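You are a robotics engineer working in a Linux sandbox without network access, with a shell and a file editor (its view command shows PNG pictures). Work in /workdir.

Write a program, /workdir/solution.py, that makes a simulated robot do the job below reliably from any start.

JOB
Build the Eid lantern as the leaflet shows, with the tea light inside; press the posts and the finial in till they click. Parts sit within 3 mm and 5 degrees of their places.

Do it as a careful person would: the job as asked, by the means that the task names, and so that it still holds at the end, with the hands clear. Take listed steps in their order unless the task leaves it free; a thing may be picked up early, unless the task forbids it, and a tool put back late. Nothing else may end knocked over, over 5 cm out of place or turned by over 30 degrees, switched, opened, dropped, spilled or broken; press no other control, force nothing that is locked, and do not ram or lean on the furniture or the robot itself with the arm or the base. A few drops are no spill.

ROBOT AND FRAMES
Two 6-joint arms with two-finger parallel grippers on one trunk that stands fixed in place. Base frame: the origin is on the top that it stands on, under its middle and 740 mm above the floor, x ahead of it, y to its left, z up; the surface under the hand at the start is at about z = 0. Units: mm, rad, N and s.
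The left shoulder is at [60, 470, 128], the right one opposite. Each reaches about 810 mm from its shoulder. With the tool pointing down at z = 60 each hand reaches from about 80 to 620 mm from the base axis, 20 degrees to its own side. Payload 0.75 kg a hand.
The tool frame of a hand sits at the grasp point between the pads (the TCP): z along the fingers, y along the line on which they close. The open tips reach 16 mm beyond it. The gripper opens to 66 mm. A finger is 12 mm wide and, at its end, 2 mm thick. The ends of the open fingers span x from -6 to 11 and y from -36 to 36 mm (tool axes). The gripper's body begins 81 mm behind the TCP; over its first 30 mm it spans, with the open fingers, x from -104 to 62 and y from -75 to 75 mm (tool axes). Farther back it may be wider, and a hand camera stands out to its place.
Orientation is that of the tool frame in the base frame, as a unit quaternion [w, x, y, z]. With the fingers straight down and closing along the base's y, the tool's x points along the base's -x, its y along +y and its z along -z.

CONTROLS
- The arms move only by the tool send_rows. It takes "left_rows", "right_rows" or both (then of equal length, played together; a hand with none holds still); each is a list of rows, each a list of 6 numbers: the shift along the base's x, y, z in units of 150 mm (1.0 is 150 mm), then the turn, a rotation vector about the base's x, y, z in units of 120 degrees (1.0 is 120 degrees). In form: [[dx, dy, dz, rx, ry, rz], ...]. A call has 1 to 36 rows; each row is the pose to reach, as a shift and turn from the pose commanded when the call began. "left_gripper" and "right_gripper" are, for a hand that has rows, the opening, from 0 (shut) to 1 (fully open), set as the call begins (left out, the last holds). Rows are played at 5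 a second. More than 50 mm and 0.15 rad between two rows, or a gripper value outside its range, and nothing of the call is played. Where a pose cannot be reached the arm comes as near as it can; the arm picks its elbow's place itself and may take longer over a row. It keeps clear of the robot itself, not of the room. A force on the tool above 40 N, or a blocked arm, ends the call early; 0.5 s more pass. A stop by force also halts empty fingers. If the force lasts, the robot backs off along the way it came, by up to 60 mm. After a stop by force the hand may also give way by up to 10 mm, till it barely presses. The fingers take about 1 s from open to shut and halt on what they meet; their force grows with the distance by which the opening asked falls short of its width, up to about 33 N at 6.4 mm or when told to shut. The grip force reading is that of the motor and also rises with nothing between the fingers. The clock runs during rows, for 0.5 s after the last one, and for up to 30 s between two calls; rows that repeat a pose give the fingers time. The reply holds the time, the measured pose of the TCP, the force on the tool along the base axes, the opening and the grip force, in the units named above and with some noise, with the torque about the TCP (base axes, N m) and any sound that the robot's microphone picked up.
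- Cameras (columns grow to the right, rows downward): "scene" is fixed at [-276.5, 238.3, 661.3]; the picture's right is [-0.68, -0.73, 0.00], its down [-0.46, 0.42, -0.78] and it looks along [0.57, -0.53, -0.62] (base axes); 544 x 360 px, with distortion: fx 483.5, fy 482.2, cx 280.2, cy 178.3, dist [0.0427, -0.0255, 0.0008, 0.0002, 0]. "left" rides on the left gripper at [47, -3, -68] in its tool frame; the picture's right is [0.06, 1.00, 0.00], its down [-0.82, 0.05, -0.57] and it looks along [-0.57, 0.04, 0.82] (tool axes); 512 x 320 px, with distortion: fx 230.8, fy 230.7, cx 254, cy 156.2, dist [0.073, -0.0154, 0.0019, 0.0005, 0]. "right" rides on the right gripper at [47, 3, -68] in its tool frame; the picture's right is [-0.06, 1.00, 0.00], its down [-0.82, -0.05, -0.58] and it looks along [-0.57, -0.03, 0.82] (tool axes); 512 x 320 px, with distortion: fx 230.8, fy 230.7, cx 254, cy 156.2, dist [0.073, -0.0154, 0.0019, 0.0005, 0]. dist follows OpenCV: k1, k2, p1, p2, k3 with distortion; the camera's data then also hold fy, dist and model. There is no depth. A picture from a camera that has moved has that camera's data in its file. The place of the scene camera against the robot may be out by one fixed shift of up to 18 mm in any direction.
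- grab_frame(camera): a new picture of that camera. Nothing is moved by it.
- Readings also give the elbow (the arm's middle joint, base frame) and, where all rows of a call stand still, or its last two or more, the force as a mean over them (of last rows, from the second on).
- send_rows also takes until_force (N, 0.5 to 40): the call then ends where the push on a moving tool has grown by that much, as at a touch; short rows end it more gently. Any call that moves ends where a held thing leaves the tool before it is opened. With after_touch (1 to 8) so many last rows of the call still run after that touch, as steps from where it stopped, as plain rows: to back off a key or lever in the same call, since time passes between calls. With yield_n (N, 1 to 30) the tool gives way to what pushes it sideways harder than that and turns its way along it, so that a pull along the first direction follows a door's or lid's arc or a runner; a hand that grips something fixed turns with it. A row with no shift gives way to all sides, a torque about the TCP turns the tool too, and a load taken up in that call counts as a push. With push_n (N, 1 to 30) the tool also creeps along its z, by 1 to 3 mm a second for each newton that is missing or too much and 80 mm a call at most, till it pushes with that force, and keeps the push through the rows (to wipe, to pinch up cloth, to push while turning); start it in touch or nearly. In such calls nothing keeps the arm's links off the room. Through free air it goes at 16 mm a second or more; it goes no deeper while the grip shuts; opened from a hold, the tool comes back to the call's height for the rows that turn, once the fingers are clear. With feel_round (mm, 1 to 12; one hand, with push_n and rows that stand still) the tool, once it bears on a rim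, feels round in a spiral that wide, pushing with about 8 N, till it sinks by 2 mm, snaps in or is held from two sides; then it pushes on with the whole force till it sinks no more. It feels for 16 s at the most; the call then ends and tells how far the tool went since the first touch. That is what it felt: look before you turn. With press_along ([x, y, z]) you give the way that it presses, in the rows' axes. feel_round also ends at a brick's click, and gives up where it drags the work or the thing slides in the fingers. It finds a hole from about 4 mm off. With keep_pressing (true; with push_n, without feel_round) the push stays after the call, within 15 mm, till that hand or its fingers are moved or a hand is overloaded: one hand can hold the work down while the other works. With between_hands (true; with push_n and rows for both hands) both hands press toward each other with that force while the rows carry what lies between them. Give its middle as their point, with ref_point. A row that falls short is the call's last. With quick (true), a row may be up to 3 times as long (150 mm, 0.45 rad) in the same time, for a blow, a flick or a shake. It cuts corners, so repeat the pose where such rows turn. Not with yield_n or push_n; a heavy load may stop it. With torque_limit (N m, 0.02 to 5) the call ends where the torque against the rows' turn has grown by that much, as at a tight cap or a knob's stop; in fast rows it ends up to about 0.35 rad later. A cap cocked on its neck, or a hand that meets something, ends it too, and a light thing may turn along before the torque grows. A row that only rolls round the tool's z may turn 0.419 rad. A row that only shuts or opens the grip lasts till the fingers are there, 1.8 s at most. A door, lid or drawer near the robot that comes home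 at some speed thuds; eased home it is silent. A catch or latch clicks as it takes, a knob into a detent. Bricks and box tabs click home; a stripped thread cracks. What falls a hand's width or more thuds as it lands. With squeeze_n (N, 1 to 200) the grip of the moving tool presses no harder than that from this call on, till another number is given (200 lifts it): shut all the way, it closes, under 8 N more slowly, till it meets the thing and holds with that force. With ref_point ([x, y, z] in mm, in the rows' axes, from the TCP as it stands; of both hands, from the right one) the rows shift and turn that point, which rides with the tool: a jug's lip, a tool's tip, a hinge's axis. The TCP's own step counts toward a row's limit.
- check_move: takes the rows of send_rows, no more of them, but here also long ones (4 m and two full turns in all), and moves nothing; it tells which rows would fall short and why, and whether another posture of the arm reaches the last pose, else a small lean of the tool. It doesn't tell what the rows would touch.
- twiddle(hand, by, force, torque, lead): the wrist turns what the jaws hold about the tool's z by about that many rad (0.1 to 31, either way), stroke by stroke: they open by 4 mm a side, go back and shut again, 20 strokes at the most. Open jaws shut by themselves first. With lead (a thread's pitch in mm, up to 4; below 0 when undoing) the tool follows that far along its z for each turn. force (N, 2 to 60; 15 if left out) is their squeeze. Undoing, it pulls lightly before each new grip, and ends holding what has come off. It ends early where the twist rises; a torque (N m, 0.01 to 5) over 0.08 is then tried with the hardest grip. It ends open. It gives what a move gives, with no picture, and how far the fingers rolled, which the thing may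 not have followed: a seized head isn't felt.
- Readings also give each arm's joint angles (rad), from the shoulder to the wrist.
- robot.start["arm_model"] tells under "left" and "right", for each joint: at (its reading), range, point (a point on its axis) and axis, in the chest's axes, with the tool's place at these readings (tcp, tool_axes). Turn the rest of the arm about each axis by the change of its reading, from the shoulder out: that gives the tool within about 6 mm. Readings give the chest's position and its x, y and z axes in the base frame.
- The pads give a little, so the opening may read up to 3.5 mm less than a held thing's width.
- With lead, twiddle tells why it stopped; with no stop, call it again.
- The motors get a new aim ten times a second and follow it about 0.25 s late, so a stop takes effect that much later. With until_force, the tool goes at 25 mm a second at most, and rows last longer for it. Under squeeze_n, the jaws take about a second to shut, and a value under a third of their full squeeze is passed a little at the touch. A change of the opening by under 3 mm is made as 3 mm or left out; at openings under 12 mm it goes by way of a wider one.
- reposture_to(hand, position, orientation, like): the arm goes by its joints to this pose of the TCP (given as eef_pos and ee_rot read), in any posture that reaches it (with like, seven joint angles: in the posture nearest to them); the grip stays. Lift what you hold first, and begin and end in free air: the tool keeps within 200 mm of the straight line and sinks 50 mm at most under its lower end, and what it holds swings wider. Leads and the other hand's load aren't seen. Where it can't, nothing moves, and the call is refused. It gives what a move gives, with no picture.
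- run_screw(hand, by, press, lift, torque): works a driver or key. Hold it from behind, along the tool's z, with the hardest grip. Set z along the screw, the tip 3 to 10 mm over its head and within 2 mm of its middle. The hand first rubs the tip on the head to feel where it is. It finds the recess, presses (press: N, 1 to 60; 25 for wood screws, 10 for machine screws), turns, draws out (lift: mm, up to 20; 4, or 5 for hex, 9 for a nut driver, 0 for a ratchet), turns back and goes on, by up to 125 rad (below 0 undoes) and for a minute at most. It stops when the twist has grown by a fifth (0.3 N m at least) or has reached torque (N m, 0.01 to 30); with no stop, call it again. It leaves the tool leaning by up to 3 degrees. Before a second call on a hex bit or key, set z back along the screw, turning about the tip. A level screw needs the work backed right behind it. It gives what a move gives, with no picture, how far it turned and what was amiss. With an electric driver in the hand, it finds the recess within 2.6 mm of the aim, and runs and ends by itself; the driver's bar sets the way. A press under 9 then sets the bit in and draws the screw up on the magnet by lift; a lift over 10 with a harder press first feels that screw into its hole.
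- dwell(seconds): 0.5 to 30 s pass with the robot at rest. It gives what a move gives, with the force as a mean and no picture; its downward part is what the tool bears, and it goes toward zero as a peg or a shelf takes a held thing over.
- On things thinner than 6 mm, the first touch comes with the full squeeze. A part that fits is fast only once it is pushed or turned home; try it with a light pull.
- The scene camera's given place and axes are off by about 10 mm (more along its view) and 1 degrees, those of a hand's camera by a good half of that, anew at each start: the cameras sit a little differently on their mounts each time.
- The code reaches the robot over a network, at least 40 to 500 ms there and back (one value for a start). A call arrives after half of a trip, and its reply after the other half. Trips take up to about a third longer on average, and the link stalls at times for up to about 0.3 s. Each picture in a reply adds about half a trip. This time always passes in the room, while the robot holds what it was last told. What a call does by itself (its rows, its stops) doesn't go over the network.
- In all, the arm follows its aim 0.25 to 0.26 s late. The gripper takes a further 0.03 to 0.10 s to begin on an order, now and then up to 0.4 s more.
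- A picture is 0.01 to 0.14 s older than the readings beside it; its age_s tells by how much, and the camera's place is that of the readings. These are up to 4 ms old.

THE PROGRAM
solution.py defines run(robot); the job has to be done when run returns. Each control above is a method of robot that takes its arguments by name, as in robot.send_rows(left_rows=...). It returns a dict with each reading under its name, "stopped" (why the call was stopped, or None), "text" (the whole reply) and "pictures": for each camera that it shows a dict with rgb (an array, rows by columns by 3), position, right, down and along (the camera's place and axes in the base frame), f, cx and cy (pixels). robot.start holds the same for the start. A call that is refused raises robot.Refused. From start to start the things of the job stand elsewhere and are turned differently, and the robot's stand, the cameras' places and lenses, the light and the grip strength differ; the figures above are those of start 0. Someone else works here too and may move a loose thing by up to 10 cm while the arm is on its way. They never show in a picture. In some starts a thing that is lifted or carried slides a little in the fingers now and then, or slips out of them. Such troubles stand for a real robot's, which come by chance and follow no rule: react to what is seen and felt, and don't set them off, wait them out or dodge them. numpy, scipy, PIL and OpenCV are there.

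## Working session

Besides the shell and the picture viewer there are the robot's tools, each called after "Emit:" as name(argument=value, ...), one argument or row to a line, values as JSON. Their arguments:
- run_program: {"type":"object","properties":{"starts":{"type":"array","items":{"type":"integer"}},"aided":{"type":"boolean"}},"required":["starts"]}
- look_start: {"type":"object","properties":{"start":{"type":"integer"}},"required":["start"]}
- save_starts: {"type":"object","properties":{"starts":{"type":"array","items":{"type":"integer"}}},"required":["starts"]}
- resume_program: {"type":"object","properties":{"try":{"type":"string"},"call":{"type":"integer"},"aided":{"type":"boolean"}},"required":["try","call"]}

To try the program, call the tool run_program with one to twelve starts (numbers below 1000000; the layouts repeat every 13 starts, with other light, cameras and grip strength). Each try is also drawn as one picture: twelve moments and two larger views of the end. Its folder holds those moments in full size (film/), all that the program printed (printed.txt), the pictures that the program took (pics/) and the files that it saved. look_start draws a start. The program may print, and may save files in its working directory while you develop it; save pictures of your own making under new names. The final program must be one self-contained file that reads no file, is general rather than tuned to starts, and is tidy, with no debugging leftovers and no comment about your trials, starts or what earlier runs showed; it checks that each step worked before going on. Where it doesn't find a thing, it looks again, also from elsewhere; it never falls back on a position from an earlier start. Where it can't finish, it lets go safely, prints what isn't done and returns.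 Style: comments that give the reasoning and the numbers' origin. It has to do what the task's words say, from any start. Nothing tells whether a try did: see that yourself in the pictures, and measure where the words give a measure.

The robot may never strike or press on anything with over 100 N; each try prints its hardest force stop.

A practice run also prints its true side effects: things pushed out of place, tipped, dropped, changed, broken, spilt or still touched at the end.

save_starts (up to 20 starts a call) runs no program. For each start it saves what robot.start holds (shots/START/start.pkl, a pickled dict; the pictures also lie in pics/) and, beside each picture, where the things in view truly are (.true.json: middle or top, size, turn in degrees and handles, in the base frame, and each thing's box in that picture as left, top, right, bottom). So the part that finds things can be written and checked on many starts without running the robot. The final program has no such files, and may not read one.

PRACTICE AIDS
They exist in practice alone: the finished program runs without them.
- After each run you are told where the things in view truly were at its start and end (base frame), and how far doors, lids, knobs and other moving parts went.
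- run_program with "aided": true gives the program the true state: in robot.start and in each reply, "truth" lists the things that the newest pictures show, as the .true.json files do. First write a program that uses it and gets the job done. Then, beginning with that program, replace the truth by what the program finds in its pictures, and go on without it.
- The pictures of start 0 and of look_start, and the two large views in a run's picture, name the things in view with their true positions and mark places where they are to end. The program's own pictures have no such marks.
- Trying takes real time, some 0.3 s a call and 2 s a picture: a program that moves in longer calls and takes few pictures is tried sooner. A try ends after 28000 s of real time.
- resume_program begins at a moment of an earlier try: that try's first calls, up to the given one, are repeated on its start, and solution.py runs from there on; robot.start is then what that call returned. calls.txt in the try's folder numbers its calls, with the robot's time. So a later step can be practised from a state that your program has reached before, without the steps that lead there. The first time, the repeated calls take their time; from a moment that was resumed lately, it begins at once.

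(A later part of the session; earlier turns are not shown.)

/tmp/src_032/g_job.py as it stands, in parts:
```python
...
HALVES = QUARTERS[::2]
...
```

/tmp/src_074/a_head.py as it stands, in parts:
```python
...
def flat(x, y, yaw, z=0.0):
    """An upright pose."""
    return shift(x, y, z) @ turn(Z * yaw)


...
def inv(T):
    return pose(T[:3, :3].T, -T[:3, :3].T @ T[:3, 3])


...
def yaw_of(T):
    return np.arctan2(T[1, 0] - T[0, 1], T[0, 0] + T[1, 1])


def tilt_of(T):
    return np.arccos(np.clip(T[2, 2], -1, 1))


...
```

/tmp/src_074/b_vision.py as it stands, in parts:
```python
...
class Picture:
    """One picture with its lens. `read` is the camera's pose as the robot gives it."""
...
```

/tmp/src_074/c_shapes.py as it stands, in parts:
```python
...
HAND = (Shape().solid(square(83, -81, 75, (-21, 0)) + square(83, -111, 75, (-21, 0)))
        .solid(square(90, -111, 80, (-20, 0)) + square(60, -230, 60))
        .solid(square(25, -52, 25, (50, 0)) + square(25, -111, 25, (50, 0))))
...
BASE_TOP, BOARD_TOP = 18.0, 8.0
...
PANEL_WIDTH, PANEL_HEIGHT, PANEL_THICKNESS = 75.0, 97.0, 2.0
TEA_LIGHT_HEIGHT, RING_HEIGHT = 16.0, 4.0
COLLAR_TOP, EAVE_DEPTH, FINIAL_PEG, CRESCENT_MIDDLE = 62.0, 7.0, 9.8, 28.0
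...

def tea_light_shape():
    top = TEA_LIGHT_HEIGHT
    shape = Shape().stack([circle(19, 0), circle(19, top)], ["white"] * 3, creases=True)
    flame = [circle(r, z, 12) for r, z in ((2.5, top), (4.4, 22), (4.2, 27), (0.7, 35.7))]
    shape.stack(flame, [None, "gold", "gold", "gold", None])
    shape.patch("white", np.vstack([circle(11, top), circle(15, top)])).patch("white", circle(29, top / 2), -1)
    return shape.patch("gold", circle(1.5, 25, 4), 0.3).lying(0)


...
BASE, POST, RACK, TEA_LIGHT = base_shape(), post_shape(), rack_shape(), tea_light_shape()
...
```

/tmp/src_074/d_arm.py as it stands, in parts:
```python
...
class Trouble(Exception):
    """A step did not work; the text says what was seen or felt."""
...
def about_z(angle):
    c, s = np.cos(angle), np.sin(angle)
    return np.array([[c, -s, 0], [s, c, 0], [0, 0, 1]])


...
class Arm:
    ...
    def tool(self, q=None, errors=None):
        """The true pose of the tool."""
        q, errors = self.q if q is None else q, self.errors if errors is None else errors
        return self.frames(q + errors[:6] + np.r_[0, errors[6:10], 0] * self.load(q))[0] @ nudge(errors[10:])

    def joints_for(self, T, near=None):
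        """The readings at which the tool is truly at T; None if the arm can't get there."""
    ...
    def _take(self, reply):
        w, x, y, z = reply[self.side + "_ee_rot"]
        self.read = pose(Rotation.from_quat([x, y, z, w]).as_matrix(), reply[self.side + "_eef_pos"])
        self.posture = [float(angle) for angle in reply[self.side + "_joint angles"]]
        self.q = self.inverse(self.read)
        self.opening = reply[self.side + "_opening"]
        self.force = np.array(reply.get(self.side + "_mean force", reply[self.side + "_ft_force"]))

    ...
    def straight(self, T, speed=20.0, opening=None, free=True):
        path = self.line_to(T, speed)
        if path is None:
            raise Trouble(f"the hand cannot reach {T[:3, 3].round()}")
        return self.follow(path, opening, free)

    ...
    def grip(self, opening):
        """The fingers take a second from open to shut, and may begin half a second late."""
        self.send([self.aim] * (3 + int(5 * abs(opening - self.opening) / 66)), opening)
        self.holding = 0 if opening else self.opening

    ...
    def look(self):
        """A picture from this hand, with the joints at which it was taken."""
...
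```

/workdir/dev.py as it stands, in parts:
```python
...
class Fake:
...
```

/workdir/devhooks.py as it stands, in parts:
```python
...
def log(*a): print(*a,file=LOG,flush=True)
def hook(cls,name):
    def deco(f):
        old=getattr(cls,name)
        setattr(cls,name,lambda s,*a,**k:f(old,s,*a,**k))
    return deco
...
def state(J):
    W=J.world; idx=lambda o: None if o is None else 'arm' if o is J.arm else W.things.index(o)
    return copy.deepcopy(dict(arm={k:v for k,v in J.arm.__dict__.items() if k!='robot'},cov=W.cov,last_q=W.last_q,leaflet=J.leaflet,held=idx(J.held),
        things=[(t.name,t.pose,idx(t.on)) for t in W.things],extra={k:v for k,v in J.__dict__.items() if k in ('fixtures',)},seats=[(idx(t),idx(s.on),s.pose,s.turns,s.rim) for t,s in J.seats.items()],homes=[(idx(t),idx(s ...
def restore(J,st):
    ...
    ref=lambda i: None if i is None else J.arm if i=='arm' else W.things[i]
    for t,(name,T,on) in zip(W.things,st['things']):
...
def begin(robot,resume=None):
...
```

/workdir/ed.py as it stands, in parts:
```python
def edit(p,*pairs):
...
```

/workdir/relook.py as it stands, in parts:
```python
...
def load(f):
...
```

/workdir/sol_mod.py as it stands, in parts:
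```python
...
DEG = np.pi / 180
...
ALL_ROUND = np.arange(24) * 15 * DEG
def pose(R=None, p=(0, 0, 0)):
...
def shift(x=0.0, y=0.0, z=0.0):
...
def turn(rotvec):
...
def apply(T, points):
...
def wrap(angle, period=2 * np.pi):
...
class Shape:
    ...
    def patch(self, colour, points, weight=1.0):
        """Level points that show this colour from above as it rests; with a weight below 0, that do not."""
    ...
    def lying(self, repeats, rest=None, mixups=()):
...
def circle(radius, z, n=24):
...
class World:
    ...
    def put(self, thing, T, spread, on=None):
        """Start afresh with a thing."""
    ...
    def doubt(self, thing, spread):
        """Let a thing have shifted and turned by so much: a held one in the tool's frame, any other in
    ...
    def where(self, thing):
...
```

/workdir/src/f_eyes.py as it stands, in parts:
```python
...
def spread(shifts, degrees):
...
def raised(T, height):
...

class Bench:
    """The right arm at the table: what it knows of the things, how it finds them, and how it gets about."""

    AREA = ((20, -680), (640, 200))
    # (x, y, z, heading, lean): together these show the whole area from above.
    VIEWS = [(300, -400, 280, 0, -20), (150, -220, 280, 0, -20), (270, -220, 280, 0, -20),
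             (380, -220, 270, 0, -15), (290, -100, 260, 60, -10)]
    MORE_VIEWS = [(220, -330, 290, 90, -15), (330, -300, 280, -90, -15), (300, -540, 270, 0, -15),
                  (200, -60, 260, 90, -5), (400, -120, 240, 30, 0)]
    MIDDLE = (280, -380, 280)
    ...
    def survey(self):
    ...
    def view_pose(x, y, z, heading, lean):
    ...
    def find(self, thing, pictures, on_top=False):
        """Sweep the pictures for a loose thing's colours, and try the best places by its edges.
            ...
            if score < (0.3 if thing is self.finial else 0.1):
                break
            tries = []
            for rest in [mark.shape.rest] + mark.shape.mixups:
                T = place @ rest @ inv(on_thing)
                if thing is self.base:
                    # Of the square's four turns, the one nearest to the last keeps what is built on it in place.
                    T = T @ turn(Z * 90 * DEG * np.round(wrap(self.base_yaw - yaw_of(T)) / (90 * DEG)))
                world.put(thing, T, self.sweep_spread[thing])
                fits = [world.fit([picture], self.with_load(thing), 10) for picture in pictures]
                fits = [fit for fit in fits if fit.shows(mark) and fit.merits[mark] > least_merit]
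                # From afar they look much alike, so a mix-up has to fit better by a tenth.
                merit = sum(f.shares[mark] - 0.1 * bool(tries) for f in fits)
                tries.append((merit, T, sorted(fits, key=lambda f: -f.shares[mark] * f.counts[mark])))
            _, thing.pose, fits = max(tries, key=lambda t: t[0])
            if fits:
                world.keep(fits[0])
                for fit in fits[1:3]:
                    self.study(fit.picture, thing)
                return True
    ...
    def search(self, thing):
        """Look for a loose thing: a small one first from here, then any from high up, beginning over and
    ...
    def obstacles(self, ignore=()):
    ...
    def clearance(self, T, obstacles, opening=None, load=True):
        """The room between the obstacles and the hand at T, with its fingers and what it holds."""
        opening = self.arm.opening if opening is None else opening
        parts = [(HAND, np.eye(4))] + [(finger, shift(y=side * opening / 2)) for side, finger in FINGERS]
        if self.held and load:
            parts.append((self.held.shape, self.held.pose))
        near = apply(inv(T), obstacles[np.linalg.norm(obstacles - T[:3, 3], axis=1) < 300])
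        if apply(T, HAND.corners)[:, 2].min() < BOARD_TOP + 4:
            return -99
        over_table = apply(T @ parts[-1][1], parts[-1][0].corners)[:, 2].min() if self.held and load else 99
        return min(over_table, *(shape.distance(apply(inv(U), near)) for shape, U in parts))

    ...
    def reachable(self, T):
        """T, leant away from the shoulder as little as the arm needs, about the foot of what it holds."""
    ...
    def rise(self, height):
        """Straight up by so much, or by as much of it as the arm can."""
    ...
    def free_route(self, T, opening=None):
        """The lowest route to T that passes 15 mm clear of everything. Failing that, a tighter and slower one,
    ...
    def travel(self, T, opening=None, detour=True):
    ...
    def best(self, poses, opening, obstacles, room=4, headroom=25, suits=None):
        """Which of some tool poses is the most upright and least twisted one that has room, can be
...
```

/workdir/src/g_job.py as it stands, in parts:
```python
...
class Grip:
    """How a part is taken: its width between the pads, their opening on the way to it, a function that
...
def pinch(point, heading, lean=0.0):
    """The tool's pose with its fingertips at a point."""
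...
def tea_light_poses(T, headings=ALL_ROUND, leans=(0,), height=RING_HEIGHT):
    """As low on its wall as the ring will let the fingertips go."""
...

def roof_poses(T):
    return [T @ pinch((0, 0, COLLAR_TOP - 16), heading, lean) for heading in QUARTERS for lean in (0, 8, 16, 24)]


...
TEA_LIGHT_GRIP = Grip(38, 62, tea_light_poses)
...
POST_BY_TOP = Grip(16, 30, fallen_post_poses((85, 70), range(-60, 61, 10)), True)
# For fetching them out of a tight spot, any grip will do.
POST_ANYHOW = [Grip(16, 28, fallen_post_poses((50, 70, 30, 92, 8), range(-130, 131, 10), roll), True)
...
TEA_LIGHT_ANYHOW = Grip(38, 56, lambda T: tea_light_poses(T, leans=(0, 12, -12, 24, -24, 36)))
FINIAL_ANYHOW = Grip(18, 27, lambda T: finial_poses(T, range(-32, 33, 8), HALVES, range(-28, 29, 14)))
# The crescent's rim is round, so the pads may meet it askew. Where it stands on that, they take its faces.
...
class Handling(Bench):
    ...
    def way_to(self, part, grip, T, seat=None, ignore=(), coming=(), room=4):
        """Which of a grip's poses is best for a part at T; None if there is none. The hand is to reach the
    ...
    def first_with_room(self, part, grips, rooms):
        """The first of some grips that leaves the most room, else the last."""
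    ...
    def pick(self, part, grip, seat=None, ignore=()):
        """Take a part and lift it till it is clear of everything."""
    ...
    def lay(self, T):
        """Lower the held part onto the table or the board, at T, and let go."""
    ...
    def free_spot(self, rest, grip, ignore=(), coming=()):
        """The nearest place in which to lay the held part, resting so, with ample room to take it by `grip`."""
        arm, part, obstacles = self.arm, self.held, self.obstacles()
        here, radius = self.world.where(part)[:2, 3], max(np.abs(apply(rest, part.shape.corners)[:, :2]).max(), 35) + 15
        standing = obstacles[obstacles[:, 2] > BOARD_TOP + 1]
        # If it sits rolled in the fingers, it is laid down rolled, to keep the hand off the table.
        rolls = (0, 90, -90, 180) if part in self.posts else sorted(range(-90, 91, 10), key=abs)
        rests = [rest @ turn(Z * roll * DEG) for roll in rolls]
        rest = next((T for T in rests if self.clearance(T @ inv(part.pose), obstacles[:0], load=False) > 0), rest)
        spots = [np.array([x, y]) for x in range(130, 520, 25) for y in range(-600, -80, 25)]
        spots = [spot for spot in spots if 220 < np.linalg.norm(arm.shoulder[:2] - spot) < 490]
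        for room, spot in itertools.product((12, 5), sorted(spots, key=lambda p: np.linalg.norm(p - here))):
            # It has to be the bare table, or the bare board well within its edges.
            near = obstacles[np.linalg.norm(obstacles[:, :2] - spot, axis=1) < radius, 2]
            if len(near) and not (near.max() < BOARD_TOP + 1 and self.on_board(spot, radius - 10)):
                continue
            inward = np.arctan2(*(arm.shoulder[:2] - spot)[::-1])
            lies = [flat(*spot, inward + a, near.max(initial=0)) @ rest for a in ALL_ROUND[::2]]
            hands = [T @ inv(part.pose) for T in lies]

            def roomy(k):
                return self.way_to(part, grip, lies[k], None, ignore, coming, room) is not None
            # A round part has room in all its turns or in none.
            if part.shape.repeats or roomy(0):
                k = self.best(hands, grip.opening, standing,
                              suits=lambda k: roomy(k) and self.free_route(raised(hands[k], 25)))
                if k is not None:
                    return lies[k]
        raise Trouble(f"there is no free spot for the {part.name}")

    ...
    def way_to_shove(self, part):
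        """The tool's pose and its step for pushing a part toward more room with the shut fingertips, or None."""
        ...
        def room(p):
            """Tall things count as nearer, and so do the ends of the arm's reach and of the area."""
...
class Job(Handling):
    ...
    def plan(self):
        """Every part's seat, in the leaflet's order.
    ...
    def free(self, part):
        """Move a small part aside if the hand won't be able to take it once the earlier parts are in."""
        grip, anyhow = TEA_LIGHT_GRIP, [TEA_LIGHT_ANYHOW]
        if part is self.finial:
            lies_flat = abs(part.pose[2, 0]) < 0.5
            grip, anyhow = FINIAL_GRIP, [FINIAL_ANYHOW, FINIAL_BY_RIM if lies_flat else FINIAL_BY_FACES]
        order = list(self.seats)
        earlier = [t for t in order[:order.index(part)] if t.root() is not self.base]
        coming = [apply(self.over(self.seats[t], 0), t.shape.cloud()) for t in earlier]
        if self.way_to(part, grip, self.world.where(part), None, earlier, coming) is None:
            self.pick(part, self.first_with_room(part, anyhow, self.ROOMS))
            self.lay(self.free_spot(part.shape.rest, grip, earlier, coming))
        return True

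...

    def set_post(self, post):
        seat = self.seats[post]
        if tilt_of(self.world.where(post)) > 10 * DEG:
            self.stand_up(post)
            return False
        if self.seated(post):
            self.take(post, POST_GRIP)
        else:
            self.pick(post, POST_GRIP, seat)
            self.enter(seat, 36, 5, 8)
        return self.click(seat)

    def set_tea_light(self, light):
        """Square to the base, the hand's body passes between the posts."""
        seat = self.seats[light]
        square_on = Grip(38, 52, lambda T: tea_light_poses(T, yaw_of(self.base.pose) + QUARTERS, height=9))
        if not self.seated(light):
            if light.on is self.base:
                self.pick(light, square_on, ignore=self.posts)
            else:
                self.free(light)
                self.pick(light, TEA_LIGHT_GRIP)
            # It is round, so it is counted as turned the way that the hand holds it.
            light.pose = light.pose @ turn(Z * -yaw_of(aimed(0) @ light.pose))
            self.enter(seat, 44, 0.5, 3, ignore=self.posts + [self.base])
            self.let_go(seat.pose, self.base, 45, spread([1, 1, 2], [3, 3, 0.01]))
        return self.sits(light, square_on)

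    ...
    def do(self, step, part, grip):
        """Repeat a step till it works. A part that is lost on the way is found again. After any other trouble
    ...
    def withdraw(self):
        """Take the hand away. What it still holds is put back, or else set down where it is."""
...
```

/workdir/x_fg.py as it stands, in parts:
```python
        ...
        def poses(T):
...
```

```bash
cd /workdir && cp -r src /tmp/src_079 && cat src/*.py > /tmp/cand_079.py && grep -n "def aimed" -A6 src/d_arm.py && python3 - <<'E'
from ed import edit
edit('src/c_shapes.py',
('''def tea_light_shape():
''','''def tipped(degrees):
    """The tea light's pose when it is tilted so far toward x, with its middle over the origin and its rim on z = 0."""
    T = turn(Y * degrees * DEG) @ shift(z=-TEA_LIGHT_HEIGHT / 2)
    return shift(z=19 * abs(T[2, 0]) + abs(T[2, 3])) @ T


def tea_light_shape():
'''),
('''    return shape.patch("gold", circle(1.5, 25, 4), 0.3).lying(0)
''','''    # After a fall it may also lie on its wall, or on its rim and its flame's tip.
    fallen = [turn(Z * a) @ tipped(degrees) for degrees in (90, OVERTURNED) for a in ALL_ROUND[::3]]
    return shape.patch("gold", circle(1.5, 25, 4), 0.3).lying(0, None, fallen)
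'''),
('TEA_LIGHT_HEIGHT, RING_HEIGHT = 16.0, 4.0','TEA_LIGHT_HEIGHT, OVERTURNED, RING_HEIGHT = 16.0, 132.5, 4.0'))
edit('src/f_eyes.py',
('''                world.put(thing, T, self.sweep_spread[thing])
''','''                world.put(thing, T, self.sweep_spread[thing])
                if thing is self.tea_light and tries:
                    world.doubt(thing, spread([0, 0, 0], [15, 15, 0]))
'''))
edit('src/g_job.py',
('''def roof_poses(T):
''','''def tipped_light_poses(angles, rolls=(0,)):
    """Across its wall, at angles to its axis (0 is from the flame) and rolled about that, with the tips
    5 mm past its middle."""
    grips = [pinch((0, 0, TEA_LIGHT_HEIGHT / 2), way + roll * DEG, sign * a) @ shift(z=5)
             for (way, sign), a, roll in itertools.product(((0, 1), (np.pi, -1)), angles, rolls)]
    return lambda T: [T @ turn(Z * np.arctan2(-T[2, 1], -T[2, 0])) @ G for G in grips]


def roof_poses(T):
'''),
('''FINIAL_ANYHOW =''','''TIPPED_LIGHT_ANYHOW = Grip(38, 52, tipped_light_poses(range(50, 171, 10), (0, 18, -18, 36, -36)))
FINIAL_ANYHOW ='''),
('''# For fetching them out''','''# Held square to its axis, a tipped tea light can be brought from overturned to 50 degrees with leans of 42.
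TIPPED_LIGHT_GRIP = Grip(38, 56, tipped_light_poses((86, 90, 94)))
# For fetching them out'''),
('''    def set_post(self, post):
''','''    def turn_up(self, light):
        """Right a tipped tea light: let go at 50 degrees it sinks onto its foot, as it balances at 65.
        If it has to be taken in a way that won't do for that, it is laid down where there is more room."""
        self.pick(light, self.first_with_room(light, [TIPPED_LIGHT_GRIP, TIPPED_LIGHT_ANYHOW], [1.5]))
        # It is round, so its y is counted as the line between the pads, whichever way that is level now.
        light.pose = light.pose @ turn(Z * np.arctan2(*-self.world.where(light)[2, 1::-1]))
        light.pose = light.pose @ turn(Z * wrap(np.arctan2(-light.pose[1, 0], light.pose[1, 1]), np.pi))
        try:
            self.lay(self.free_spot(tipped(50), TEA_LIGHT_GRIP))
        except Trouble:
            self.lay(self.free_spot(tipped(OVERTURNED), TIPPED_LIGHT_GRIP))
        self.search(light)

    def set_post(self, post):
'''))
E
cat src/*.py > sol_mod.py; python3 - <<'E'
import sys; sys.path.insert(0,'/workdir')
from sol_mod import *
np.set_printoptions(precision=2,suppress=True)
T=turn(Z*0.7)@tipped(132.5)@turn(Z*2.0)
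print(apply(T,TEA_LIGHT.corners)[:,2].min(), T[:3,2])
for U in TIPPED_LIGHT_GRIP.poses(T): print(U[:3,2],U[:3,1],U[:3,3],apply(U,HAND.corners)[:,2].min())
E
```

```text
27:def aimed(heading, lean=0.0, roll=0.0):
28-    """Fingers down, the camera looking toward `heading`; `lean` swings the tips that way, `roll` sideways."""
29-    return pose(about_z(heading)) @ turn(X * roll) @ pose(about_y(np.pi - lean))
30-
31-
32-def eased(rows):
33-    """Shares of a way for about that many full-speed rows, starting and ending gently."""
0.0027089827649540155 [ 0.56  0.47 -0.68]
[-0.55 -0.47 -0.69] [-0.64  0.76 -0.  ] [ 6.59  5.55 21.8 ] 2.122205895962889
[-0.52 -0.44 -0.74] [-0.64  0.76 -0.  ] [ 6.45  5.43 22.4 ] 11.858085838723241
[-0.48 -0.4  -0.78] [-0.64  0.76 -0.  ] [ 6.28  5.29 22.98] 21.630772520306834
[-0.55 -0.47 -0.69] [ 0.64 -0.76  0.  ] [ 2.17  1.83 27.9 ] 9.28892467670352
[-0.52 -0.44 -0.74] [ 0.64 -0.76  0.  ] [ 1.71  1.44 28.07] 15.74411683605532
[-0.48 -0.4  -0.78] [ 0.64 -0.76  0.  ] [ 1.25  1.05 28.21] 22.21718338183377
```

```bash
cd /workdir && python3 - <<'E'
from ed import edit
s=open('src/g_job.py').read()
a=s.index('    def turn_up(self'); b=s.index('    def set_post(self')
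s=s[:a]+'''    def turn_up(self, light):
        """Right a tipped tea light. It balances at 65 degrees, so from under 58 it sinks onto its foot. If the
        table keeps the hand from turning it that far, it is laid down where there is room for a better grip."""
        self.pick(light, self.first_with_room(light, [TIPPED_LIGHT_GRIP, TIPPED_LIGHT_ANYHOW], [1.5]))
        unrolled = turn(Z * -np.arctan2(light.pose[2, 1], light.pose[2, 0]))
        rests = [tipped(degrees) @ unrolled for degrees in range(20, 59, 2)]
        rests = [T for T in rests if off_table(raised(T @ inv(light.pose), -4))]
        if rests:
            self.lay(self.free_spot(rests[0], TEA_LIGHT_GRIP))
        else:
            self.lay(self.free_spot(tipped(OVERTURNED) @ unrolled, TIPPED_LIGHT_GRIP))
        self.search(light)

'''+s[b:]
open('src/g_job.py','w').write(s)
edit('src/g_job.py',
('tipped_light_poses((86, 90, 94))','tipped_light_poses((91,))'),
('''can be brought from overturned to 50 degrees with leans of 42.''','''is brought from overturned to 50 degrees by leans of 41 each way.'''),
('''        rest = next((T for T in rests if self.clearance(T @ inv(part.pose), obstacles[:0], load=False) > 0), rest)
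''','''        rest = next((T for T in rests if off_table(T @ inv(part.pose))), rest)
'''),
('''            # A round part has room in all its turns or in none.
            if part.shape.repeats or roomy(0):
''','''            # The upright tea light has room in all its turns or in none.
            if grip is not TEA_LIGHT_GRIP or roomy(0):
'''),
('''        """Move a small part aside if the hand won't be able to take it once the earlier parts are in."""
''','''        """Move a small part aside if the hand won't be able to take it once the earlier parts are in.
        Returns whether it is then ready to be taken."""
        if part is self.tea_light and tilt_of(part.pose) > 60 * DEG:
            self.turn_up(part)
            return False
'''),
('''            else:
                self.free(light)
                self.pick(light, TEA_LIGHT_GRIP)
''','''            elif self.free(light):
                self.pick(light, TEA_LIGHT_GRIP)
            else:
                return False
'''))
edit('src/f_eyes.py',
('''        if apply(T, HAND.corners)[:, 2].min() < BOARD_TOP + 4:
''','''        if not off_table(T):
'''),
('''class Bench:
''','''def off_table(T):
    """Whether the hand's body at T stays above the table and the boards on it."""
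    return apply(T, HAND.corners)[:, 2].min() >= BOARD_TOP + 4


class Bench:
'''))
E
cat > x_tip.py <<'E'
@hook(Bench,'find')
def _(old,s,thing,pictures,on_top=False):
    st=state(s) if thing is s.tea_light else None
    t=time.process_time(); r=old(s,thing,pictures,on_top); t=time.process_time()-t
    if thing is s.tea_light:
        tr=[(t['centre'],t['yaw'],t['tilt']) for t in s.robot.truth or [] if 'tea' in t['name']]
        ps=[]
        for p in pictures:
            p=copy.copy(p); p._maps={}; p.rgb=p.rgb.astype(np.float16); ps.append(p.__dict__)
        pickle.dump((st,ps,on_top,tr),open('find_%03d_%d.pkl'%(s.robot.n,on_top),'wb'))
        log('   !! find',on_top,r,'' if not r else '%s tilt %.0f'%(apply(thing.pose,(0,0,18)),tilt_of(thing.pose)/DEG),'true',tr,'%.1fs'%t)
    return r
E
cat > x_t1.py <<'E'
RESUME,CALL,FIRST='/workdir/runs/079_start6003/look_146.pkl',146,6
def prelude(J):
    arm=J.arm; arm._take(J.robot.start)
    J.search(J.tea_light); J.to_do=[J.tea_light]
E
./build.sh x_all.py x_tip.py x_t1.py
```

```text
2412 solution.py
```

Emit:
resume_program(
  try="079_start6003",
  call=146,
  aided=true,
)

```text
start 6003: the program ran to its end; ended at 283 s after 14 calls; force stops 0; side effects: none; picture: runs/080_start6003/film.png
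truly, at the start (base frame, mm): lantern base middle [386.0, -207.0, 11.0], turned 75.0 degrees; green lantern panel middle [336.0, 7.0, 57.0], turned -86.0 degrees; purple lantern panel middle [302.0, 5.0, 57.0], turned -86.0 degrees; purple lantern panel middle [234.0, -1.0, 57.0], turned -86.0 degrees; green lantern panel middle [268.0, 2.0, 57.0], turned -86.0 degrees; battery tea light middle [245.0, -347.0, 26.0], turned -134.0 degrees; lantern roof middle [190.0, -162.0, 31.0], turned 107.0 degrees; lantern post middle [126.0, 19.0, 65.0], turned -86.0 degrees; lantern post middle [131.0, -37.0, 65.0], turned -86.0 degrees; lantern post middle [181.0, 23.0, 65.0], turned -86.0 degrees; lantern post middle [186.0, -33.0, 65.0], turned -86.0 degrees; crescent finial middle [424.0, -365.0, 9.0], turned -32.0 degrees; lantern parts rack middle [223.0, -2.0, 11.0], turned -86.0 degrees; lantern parts board middle [285.0, -377.0, 10.0], turned -88.0 degrees; green t-shirt middle [254.0, 258.0, 23.0], its own corners (two of the hem, then the upper outer ends) [[165.0, 238.0, 2.0], [235.0, 179.0, 15.0], [309.0, 170.0, 11.0], [219.0, 359.0, 1.0]], the middle of its top edge [361.0, 225.0, 14.0], 24% lying open; lantern leaflet middle [571.0, -110.0, 133.0], turned -90.0 degrees
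truly, at the end (base frame, mm): lantern base middle [384.0, -210.0, 11.0], turned 75.0 degrees; green lantern panel middle [334.0, 7.0, 56.0], turned -85.0 degrees; purple lantern panel middle [300.0, 4.0, 56.0], turned -85.0 degrees; purple lantern panel middle [234.0, -1.0, 57.0], turned -85.0 degrees; green lantern panel middle [268.0, 1.0, 57.0], turned -85.0 degrees; battery tea light middle [384.0, -187.0, 31.0], turned 79.0 degrees; lantern roof middle [190.0, -162.0, 31.0], turned 107.0 degrees; lantern post middle [332.0, -240.0, 62.0], turned -105.0 degrees; lantern post middle [354.0, -158.0, 62.0], turned -106.0 degrees; lantern post middle [414.0, -261.0, 62.0], turned -105.0 degrees; lantern post middle [435.0, -180.0, 62.0], turned -105.0 degrees; crescent finial middle [424.0, -365.0, 9.0], turned -32.0 degrees; green t-shirt middle [254.0, 258.0, 23.0], its own corners (two of the hem, then the upper outer ends) [[165.0, 238.0, 2.0], [235.0, 179.0, 15.0], [309.0, 170.0, 11.0], [219.0, 359.0, 1.0]], the middle of its top edge [361.0, 225.0, 14.0], 24% lying open; lantern leaflet middle [571.0, -110.0, 133.0], turned -90.0 degrees; lantern parts board middle [285.0, -377.0, 10.0], turned -88.0 degrees; lantern parts rack middle [223.0, -2.0, 11.0], turned -85.0 degrees
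FAILED Trouble('the hand finds no way to take the tea light')
```

```bash
cd /workdir && grep -v "^  File\|^    \|Traceback" runs/080_start6003/log.txt | cut -c1-190 | head -40; cat relook.py | cut -c1-200
```

```text
146   !! SEARCH tea light
   !! find False True [ 484.64 -305.98   20.91] tilt 101 true [([384.0, -187.0, 31.0], 79.0, 133)] 2.4s
   found tea light [ 478.21 -322.45   24.26  -60.87   85.82   47.87]
   grip for tea light 1 [ 478.21 -322.45   24.26]
   !! Trouble the hand finds no way to take the tea light
   grip for tea light 1 [ 478.21 -322.45   24.26]
   !! Trouble the hand finds no way to take the tea light
   !! SHOVE tea light [ 478.21 -322.45   24.26]
147   !! SEARCH tea light
   !! find False True [ 478.64 -303.77   21.15] tilt 101 true [([384.0, -187.0, 31.0], 79.0, 133)] 2.5s
   found tea light [ 472.11 -320.19   24.55  -57.73   88.81   50.53]
   shoved to [ 472.11 -320.19   24.55]
   grip for tea light 1 [ 472.11 -320.19   24.55]
149  233.5 travel   tool [ 454.4 -307.5   91.1] F [ 0.5 -0.1  1.1] o51.6  
150   look tea li 0.09/45 s1.8 MISSING ['tea light', 'tea light']  -> tool [ 454.6 -307.4   91. ]
150   look tea li 0.04/46 s1.3 MISSING ['tea light', 'tea light']  -> tool [ 454.6 -307.4   91. ]
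150   !! SEARCH tea light
   !! find False False  true [([384.0, -187.0, 31.0], 79.0, 133)] 3.3s
   !! find True False  true [([384.0, -187.0, 31.0], 79.0, 133)] 3.7s
152  243.8 rise     tool [ 454.8 -308.5  240.7] F [-1.1 -1.1 -1.6] o51.6  
153  250.0 travel   tool [ 330.3 -299.8  280.2] F [ 0.8 -0.2 -0.5] o65.5  
   !! find False False  true [([384.0, -187.0, 31.0], 79.0, 133)] 2.6s
   !! find True False  true [([384.0, -187.0, 31.0], 79.0, 133)] 2.2s
155  258.6 travel   tool [ 379.7 -219.8  269.6] F [-3.6 -2.1 -2.5] o65.5  
   !! find False False  true [([384.0, -187.0, 31.0], 79.0, 133)] 4.1s
156   look tea li 1.00/11 s1.0 MISSING ['tea light']  -> tool [ 380.2 -219.5  269.3]
   !! find True True [ 382.92 -190.05   30.81] tilt 133 true [([384.0, -187.0, 31.0], 79.0, 133)] 1.2s
   found tea light [ 385.77 -202.82   43.18 -123.73   64.51   38.71]
   !! Trouble the hand finds no way to take the tea light
   !! SHOVE tea light [ 385.77 -202.82   43.18]
156   !! SEARCH tea light
   !! find False False  true [([384.0, -187.0, 31.0], 79.0, 133)] 2.4s
   !! find True True [ 383.46 -189.39   29.91] tilt 129 true [([384.0, -187.0, 31.0], 79.0, 133)] 0.6s
   found tea light [ 385.   -203.32   41.2  -101.33   94.39   50.18]
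   shoved to [ 385.   -203.32   41.2 ]
   grip for tea light 1 [ 385.   -203.32   41.2 ]
   !! Trouble the hand finds no way to take the tea light
   !! SHOVE tea light [ 385.   -203.32   41.2 ]
157   !! SEARCH tea light
   !! find False False  true [([384.0, -187.0, 31.0], 79.0, 133)] 2.7s
from dev import *
import os
_c=os.getcwd(); os.chdir('/workdir/tmp'); exec(open('/workdir/devhooks.py').read().split("@hook(Arm,'send')")[0]); 
_h=open('/workdir/devhooks.py').read(); exec(_h[_h.index('def overlay'):_h.index("@hook(World,'fit')")]); os.chdir(_c)
def load(f):
    st,pd,need=pickle.load(open(f,'rb'))
    n=int(f.split('_start')[1].split('/')[0]); J=Job(Fake(n if os.path.exists(f'/workdir/shots/{n}') else n%13)); restore(J,st)
    p=Picture.__new__(Picture); p.__dict__=pd; p.rgb=p.rgb.astype(np.float32)
    return J,p,[J.world.things[i] for i in need]
if __name__=='__main__':
    ims=[]; x0,y0,x1,y1,sc=map(int,sys.argv[1].split(','))
    for f in sys.argv[2:]:
        J,p,need=load(f); fit=J.world.fit([p],J.with_load(*need))
        print(f[-7:-4],' '.join('%s %.2f/%d'%(t.name[:6],fit.shares[t],fit.counts[t]) for t in fit.shares if fit.counts[t]),'s%.1f'%fit.surprise)
        ims.append(overlay(fit,p,sc)[y0*sc:y1*sc,x0*sc:x1*sc])
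    sheet(ims,'/workdir/tmp/s.png',min(len(ims),max(1,1600//((x1-x0)*sc))),1)
```

```bash
cd /workdir && head -30 dev.py | cut -c1-160; ls runs/080_start6003/*.pkl | xargs -n1 basename | tr '\n' ' '; cat > t_tip.py <<'E'
from relook import *
def loadf(f):
    st,pds,on_top,tr=pickle.load(open(f,'rb'))
    n=int(f.split('_start')[1].split('/')[0]); J=Job(Fake(n if os.path.exists(f'/workdir/shots/{n}') else n%13)); restore(J,st)
    J.arm.balks=lambda *a:False
    ps=[]
    for pd in pds:
        p=Picture.__new__(Picture); p.__dict__=pd; p.rgb=p.rgb.astype(np.float32); ps.append(p)
    return J,ps,on_top,tr
if __name__=='__main__':
    J,ps,on_top,tr=loadf('runs/080_start6003/find_157_1.pkl')
    L=J.tea_light; print(J.find(L,ps,True)); T=L.pose
    print('in base',apply(inv(J.base.pose)@T,(0,0,8)),(inv(J.base.pose)@T)[:3,2],'axis',T[:3,2], 'base yaw',yaw_of(J.base.pose)/DEG)
    obs=J.obstacles([L]); st=obs[obs[:,2]>23]
    res=[]
    for k,U in enumerate(TIPPED_LIGHT_ANYHOW.poses(T)):
        c=[J.clearance(raised(U,h),st,52,False) for h in (0,20,40,60)]
        res.append((min(c),k,J.arm.joints_for(U) is not None,U[:3,2].round(2),U[2,1].round(2),np.round(c)))
    for r in sorted(res,key=lambda r:-r[0])[:12]: print(r)
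    print(J.way_to_shove(L))
E
python3 t_tip.py
```

```text
import glob, pickle, sys, json
for f in sorted(glob.glob('/workdir/src/*.py')):
    exec(compile(open(f).read(), f, 'exec'))
np.set_printoptions(precision=2, suppress=True, linewidth=200)
from sheet import sheet
def qmat(q): return Rotation.from_quat([q[1],q[2],q[3],q[0]]).as_matrix()
def draw(fit, pic, scale=3, crop=None, gamma=0.75):
    im=(255*np.clip(pic.rgb/255,0,1)**gamma).astype(np.uint8)[:,:,::-1]
    im=cv2.resize(im,None,fx=scale,fy=scale,interpolation=cv2.INTER_CUBIC)
    for i,m in fit.marks.items():
        if m.picture is not pic or not len(m.points): continue
        T=fit.items[i][2]
        g,w=m.choose(T,1.5); uv=pic.project(apply(T,m.points))
        for p,ww in zip(uv,w):
            c=tuple(int(v) for v in ((p+0.5)*scale-0.5)*16)
            cv2.circle(im,c,16,(0,255,0) if ww>0.15 else (0,0,255),-1,cv2.LINE_AA,4)
    if crop is not None:
        x0,y0,x1,y1=[int(c*scale) for c in crop]; im=im[y0:y1,x0:x1]
    return im
def resid(fit):
    out=[]
    for i,m in fit.marks.items():
        T=fit.items[i][2]; g,w=m.choose(T,1.5); r=g; k=w>0.15
        out.append(r[k])
    r=np.concatenate(out); return float(np.sqrt(np.mean(r**2))) if len(r) else 0
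class Fake:
    def __init__(s,n): s.start=pickle.load(open(f'/workdir/shots/{n}/start.pkl','rb'))
def survey_data(n):
    f=sorted(glob.glob(f'/workdir/runs/01[23]_start{n}/out.pkl'))[-1]
    return pickle.load(open(f,'rb'))
cp_fail.pkl find_147_0.pkl find_148_0.pkl find_151_0.pkl find_151_1.pkl find_154_0.pkl find_154_1.pkl find_156_0.pkl find_156_1.pkl find_157_0.pkl find_157_1.pkl find_158_0.pkl find_158_1.pkl find_159_0.pkl find_159_1.pkl look_150.pkl look_156.pkl True
in base [-3.4  14.95 36.11] [-0.29  0.72 -0.63] axis [-0.08  0.77 -0.63] base yaw -15.626831305125354
(np.float64(-3.7399409597751117), 37, True, array([ 0.28, -0.1 , -0.95]), np.float64(-0.24), array([-4.,  3.,  4., 11.]))
(np.float64(-5.317294737119438), 80, True, array([ 0.08, -0.75, -0.66]), np.float64(0.0), array([-5., -5., -5., -5.]))
(np.float64(-5.6105784417311), 35, True, array([ 0.02, -0.15, -0.99]), np.float64(0.0), array([-6., -5., -5.,  3.]))
(np.float64(-5.678687851738374), 89, True, array([ 0.64, -0.44, -0.63]), np.float64(0.46), array([-6., -0., -0.,  3.]))
(np.float64(-5.813995832473665), 30, True, array([ 0.04, -0.32, -0.95]), np.float64(0.0), array([-6., -6., -4.,  3.]))
(np.float64(-6.274249716958437), 85, True, array([ 0.07, -0.62, -0.78]), np.float64(0.0), array([-6., -5., -5.,  0.]))
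(np.float64(-6.411070356762423), 94, True, array([ 0.62, -0.3 , -0.73]), np.float64(0.46), array([-6., -4., -4.,  7.]))
(np.float64(-6.479837257937675), 99, True, array([ 0.57, -0.15, -0.81]), np.float64(0.46), array([-6., -6., -1.,  2.]))
(np.float64(-6.997584299029626), 25, True, array([ 0.05, -0.48, -0.88]), np.float64(0.0), array([-7., -5., -5.,  0.]))
(np.float64(-6.997584299029626), 90, True, array([ 0.05, -0.48, -0.88]), np.float64(0.0), array([-7., -6., -3.,  4.]))
(np.float64(-7.174213890119802), 82, True, array([ 0.38, -0.69, -0.62]), np.float64(0.24), array([-7.,  5.,  5.,  5.]))
(np.float64(-7.437025332061806), 106, True, array([-0.24,  0.02, -0.97]), np.float64(-0.24), array([-7., -7., -4., -2.]))
None
```

```bash
cd /workdir && python3 - <<'E'
from ed import edit
s=open('src/g_job.py').read()
a=s.index('    def turn_up(self'); b=s.index('    def set_post(self')
s=s[:a]+'''    def turn_up(self, light):
        """Right a tipped tea light. It balances at 65 degrees, so from 53 it sinks onto its foot. Where there is
        no room for the grip that this takes, it is first carried as it lies to where there is."""
        # It is round, so its x is counted as the way that slopes down the most.
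        T = light.pose = light.pose @ turn(Z * np.arctan2(-light.pose[2, 1], -light.pose[2, 0]))
        if self.way_to(light, TIPPED_LIGHT_GRIP, T, room=1.5) is not None:
            self.pick(light, TIPPED_LIGHT_GRIP)
            self.lay(self.free_spot(tipped(53), TEA_LIGHT_GRIP))
        else:
            # Its two rims hold it like a ball, with the pads up to 48 degrees askew. Between the posts
            # the hand has to be square to the base.
            headings = [a for a in yaw_of(self.base.pose) + ALL_ROUND if abs(about_z(a)[:, 1] @ T[:3, 2]) < 0.75]
            self.pick(light, Grip(38.5, 52, lambda U: tipped_light_poses(U, headings, range(-36, 37, 6))))
            self.lay(self.free_spot(tipped(tilt_of(T) / DEG), TIPPED_LIGHT_GRIP))
        self.search(light)

'''+s[b:]
a=s.index('def tipped_light_poses('); b=s.index('def roof_poses(')
s=s[:a]+'''def tipped_light_poses(T, headings, leans):
    """Across its middle, with the tips 6 mm past that."""
    middle = apply(T, (0, 0, TEA_LIGHT_HEIGHT / 2))
    return [pinch(middle, heading, lean) @ shift(z=6) for heading in headings for lean in leans]


'''+s[b:]
import re
s=re.sub(r'TIPPED_LIGHT_ANYHOW = .*\n','',s)
s=s.replace('Grip(38, 56, tipped_light_poses((91,)))','Grip(38, 56, lambda T: [T @ G for G in tipped_light_poses(np.eye(4), HALVES, (91, -91))])')
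s=s.replace('to 50 degrees by leans of 41 each way','to 53 degrees by leans of 40 each way')
open('src/g_job.py','w').write(s)
E
cat > x_t2.py <<'E'
import random
def tip(J,k,spot=None):
    L=J.tea_light; arm=J.arm
    J.pick(L,Grip(38,56,lambda T:tea_light_poses(T,leans=(36,-36))))
    tilt,h=[(84,2),(125,70),(100,40),(140,120)][k%4]
    obs=J.obstacles(); st=obs[obs[:,2]>9]
    spots=[(x,y) for x in range(150,460,20) for y in range(-520,-120,20)]; random.shuffle(spots)
    for x,y in [spot] if spot is not None else spots:
        if spot is None and np.linalg.norm(st[:,:2]-(x,y),axis=1).min()<60: continue
        z=obs[np.linalg.norm(obs[:,:2]-(x,y),axis=1)<25,2].max(initial=0)
        U=[flat(x,y,a,z+h)@tipped(tilt)@turn(Z*(np.arctan2(L.pose[2,1],L.pose[2,0])*-1))@inv(L.pose) for a in ALL_ROUND]
        i=J.best(U,56,st,10,suits=lambda i:J.free_route(raised(U[i],20)))
        if i is not None: break
    else: raise Trouble('no test spot')
    J.travel(raised(U[i],20)); arm.straight(U[i]); arm.grip(56); arm.grip(56)
    log('   !! DROP',tilt,h,J.world.where(L)[:3,3])
def run(robot):
    J=begin(robot); J.survey(); J.plan(); L=J.tea_light
    seed=int(abs(J.base.pose[0,3])*10); random.seed(seed)
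    for k in range(seed,seed+3):
        try:
            tip(J,k)
            J.held=None; J.world.put(L,J.arm.tool()@L.pose,J.DROPPED); J.rise(45); J.arm.look()
            tr=[t for t in J.robot.truth if 'tea' in t['name']]
            pose0=L.pose; L.pose=None; J.rise(240-J.arm.tool()[2,3]); ps=[]
            if k==seed:
                for v in J.VIEWS+J.MORE_VIEWS:
                    with contextlib.suppress(Trouble):
                        J.travel(J.reachable(J.view_pose(*v)),66); p=J.arm.look(); tr=[t for t in J.robot.truth if 'tea' in t['name']] or tr
                        p=copy.copy(p); p._maps={}; p.rgb=p.rgb.astype(np.float16); ps.append(p.__dict__)
                pickle.dump((state(J),ps,None,[(t['centre'],t['yaw'],t['tilt']) for t in tr]),open('tour.pkl','wb'))
            L.pose=pose0; J.search(L)
            J.do(J.free,L,TEA_LIGHT_GRIP); log('   !! RIGHTED',L.pose[:3,3],tilt_of(L.pose)/DEG); print('ok',k%4)
        except Exception as e:
            log(traceback.format_exc()); print('FAILED',k%4,repr(e)); break
    J.withdraw()
E
grep -n "TIPPED_LIGHT_GRIP =" -B1 src/g_job.py; ./build.sh x_tip.py x_t2.py
```

```text
94-# Held square to its axis, a tipped tea light is brought from overturned to 53 degrees by leans of 40 each way.
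95:TIPPED_LIGHT_GRIP = Grip(38, 56, lambda T: [T @ G for G in tipped_light_poses(np.eye(4), HALVES, (91, -91))])
2413 solution.py
```

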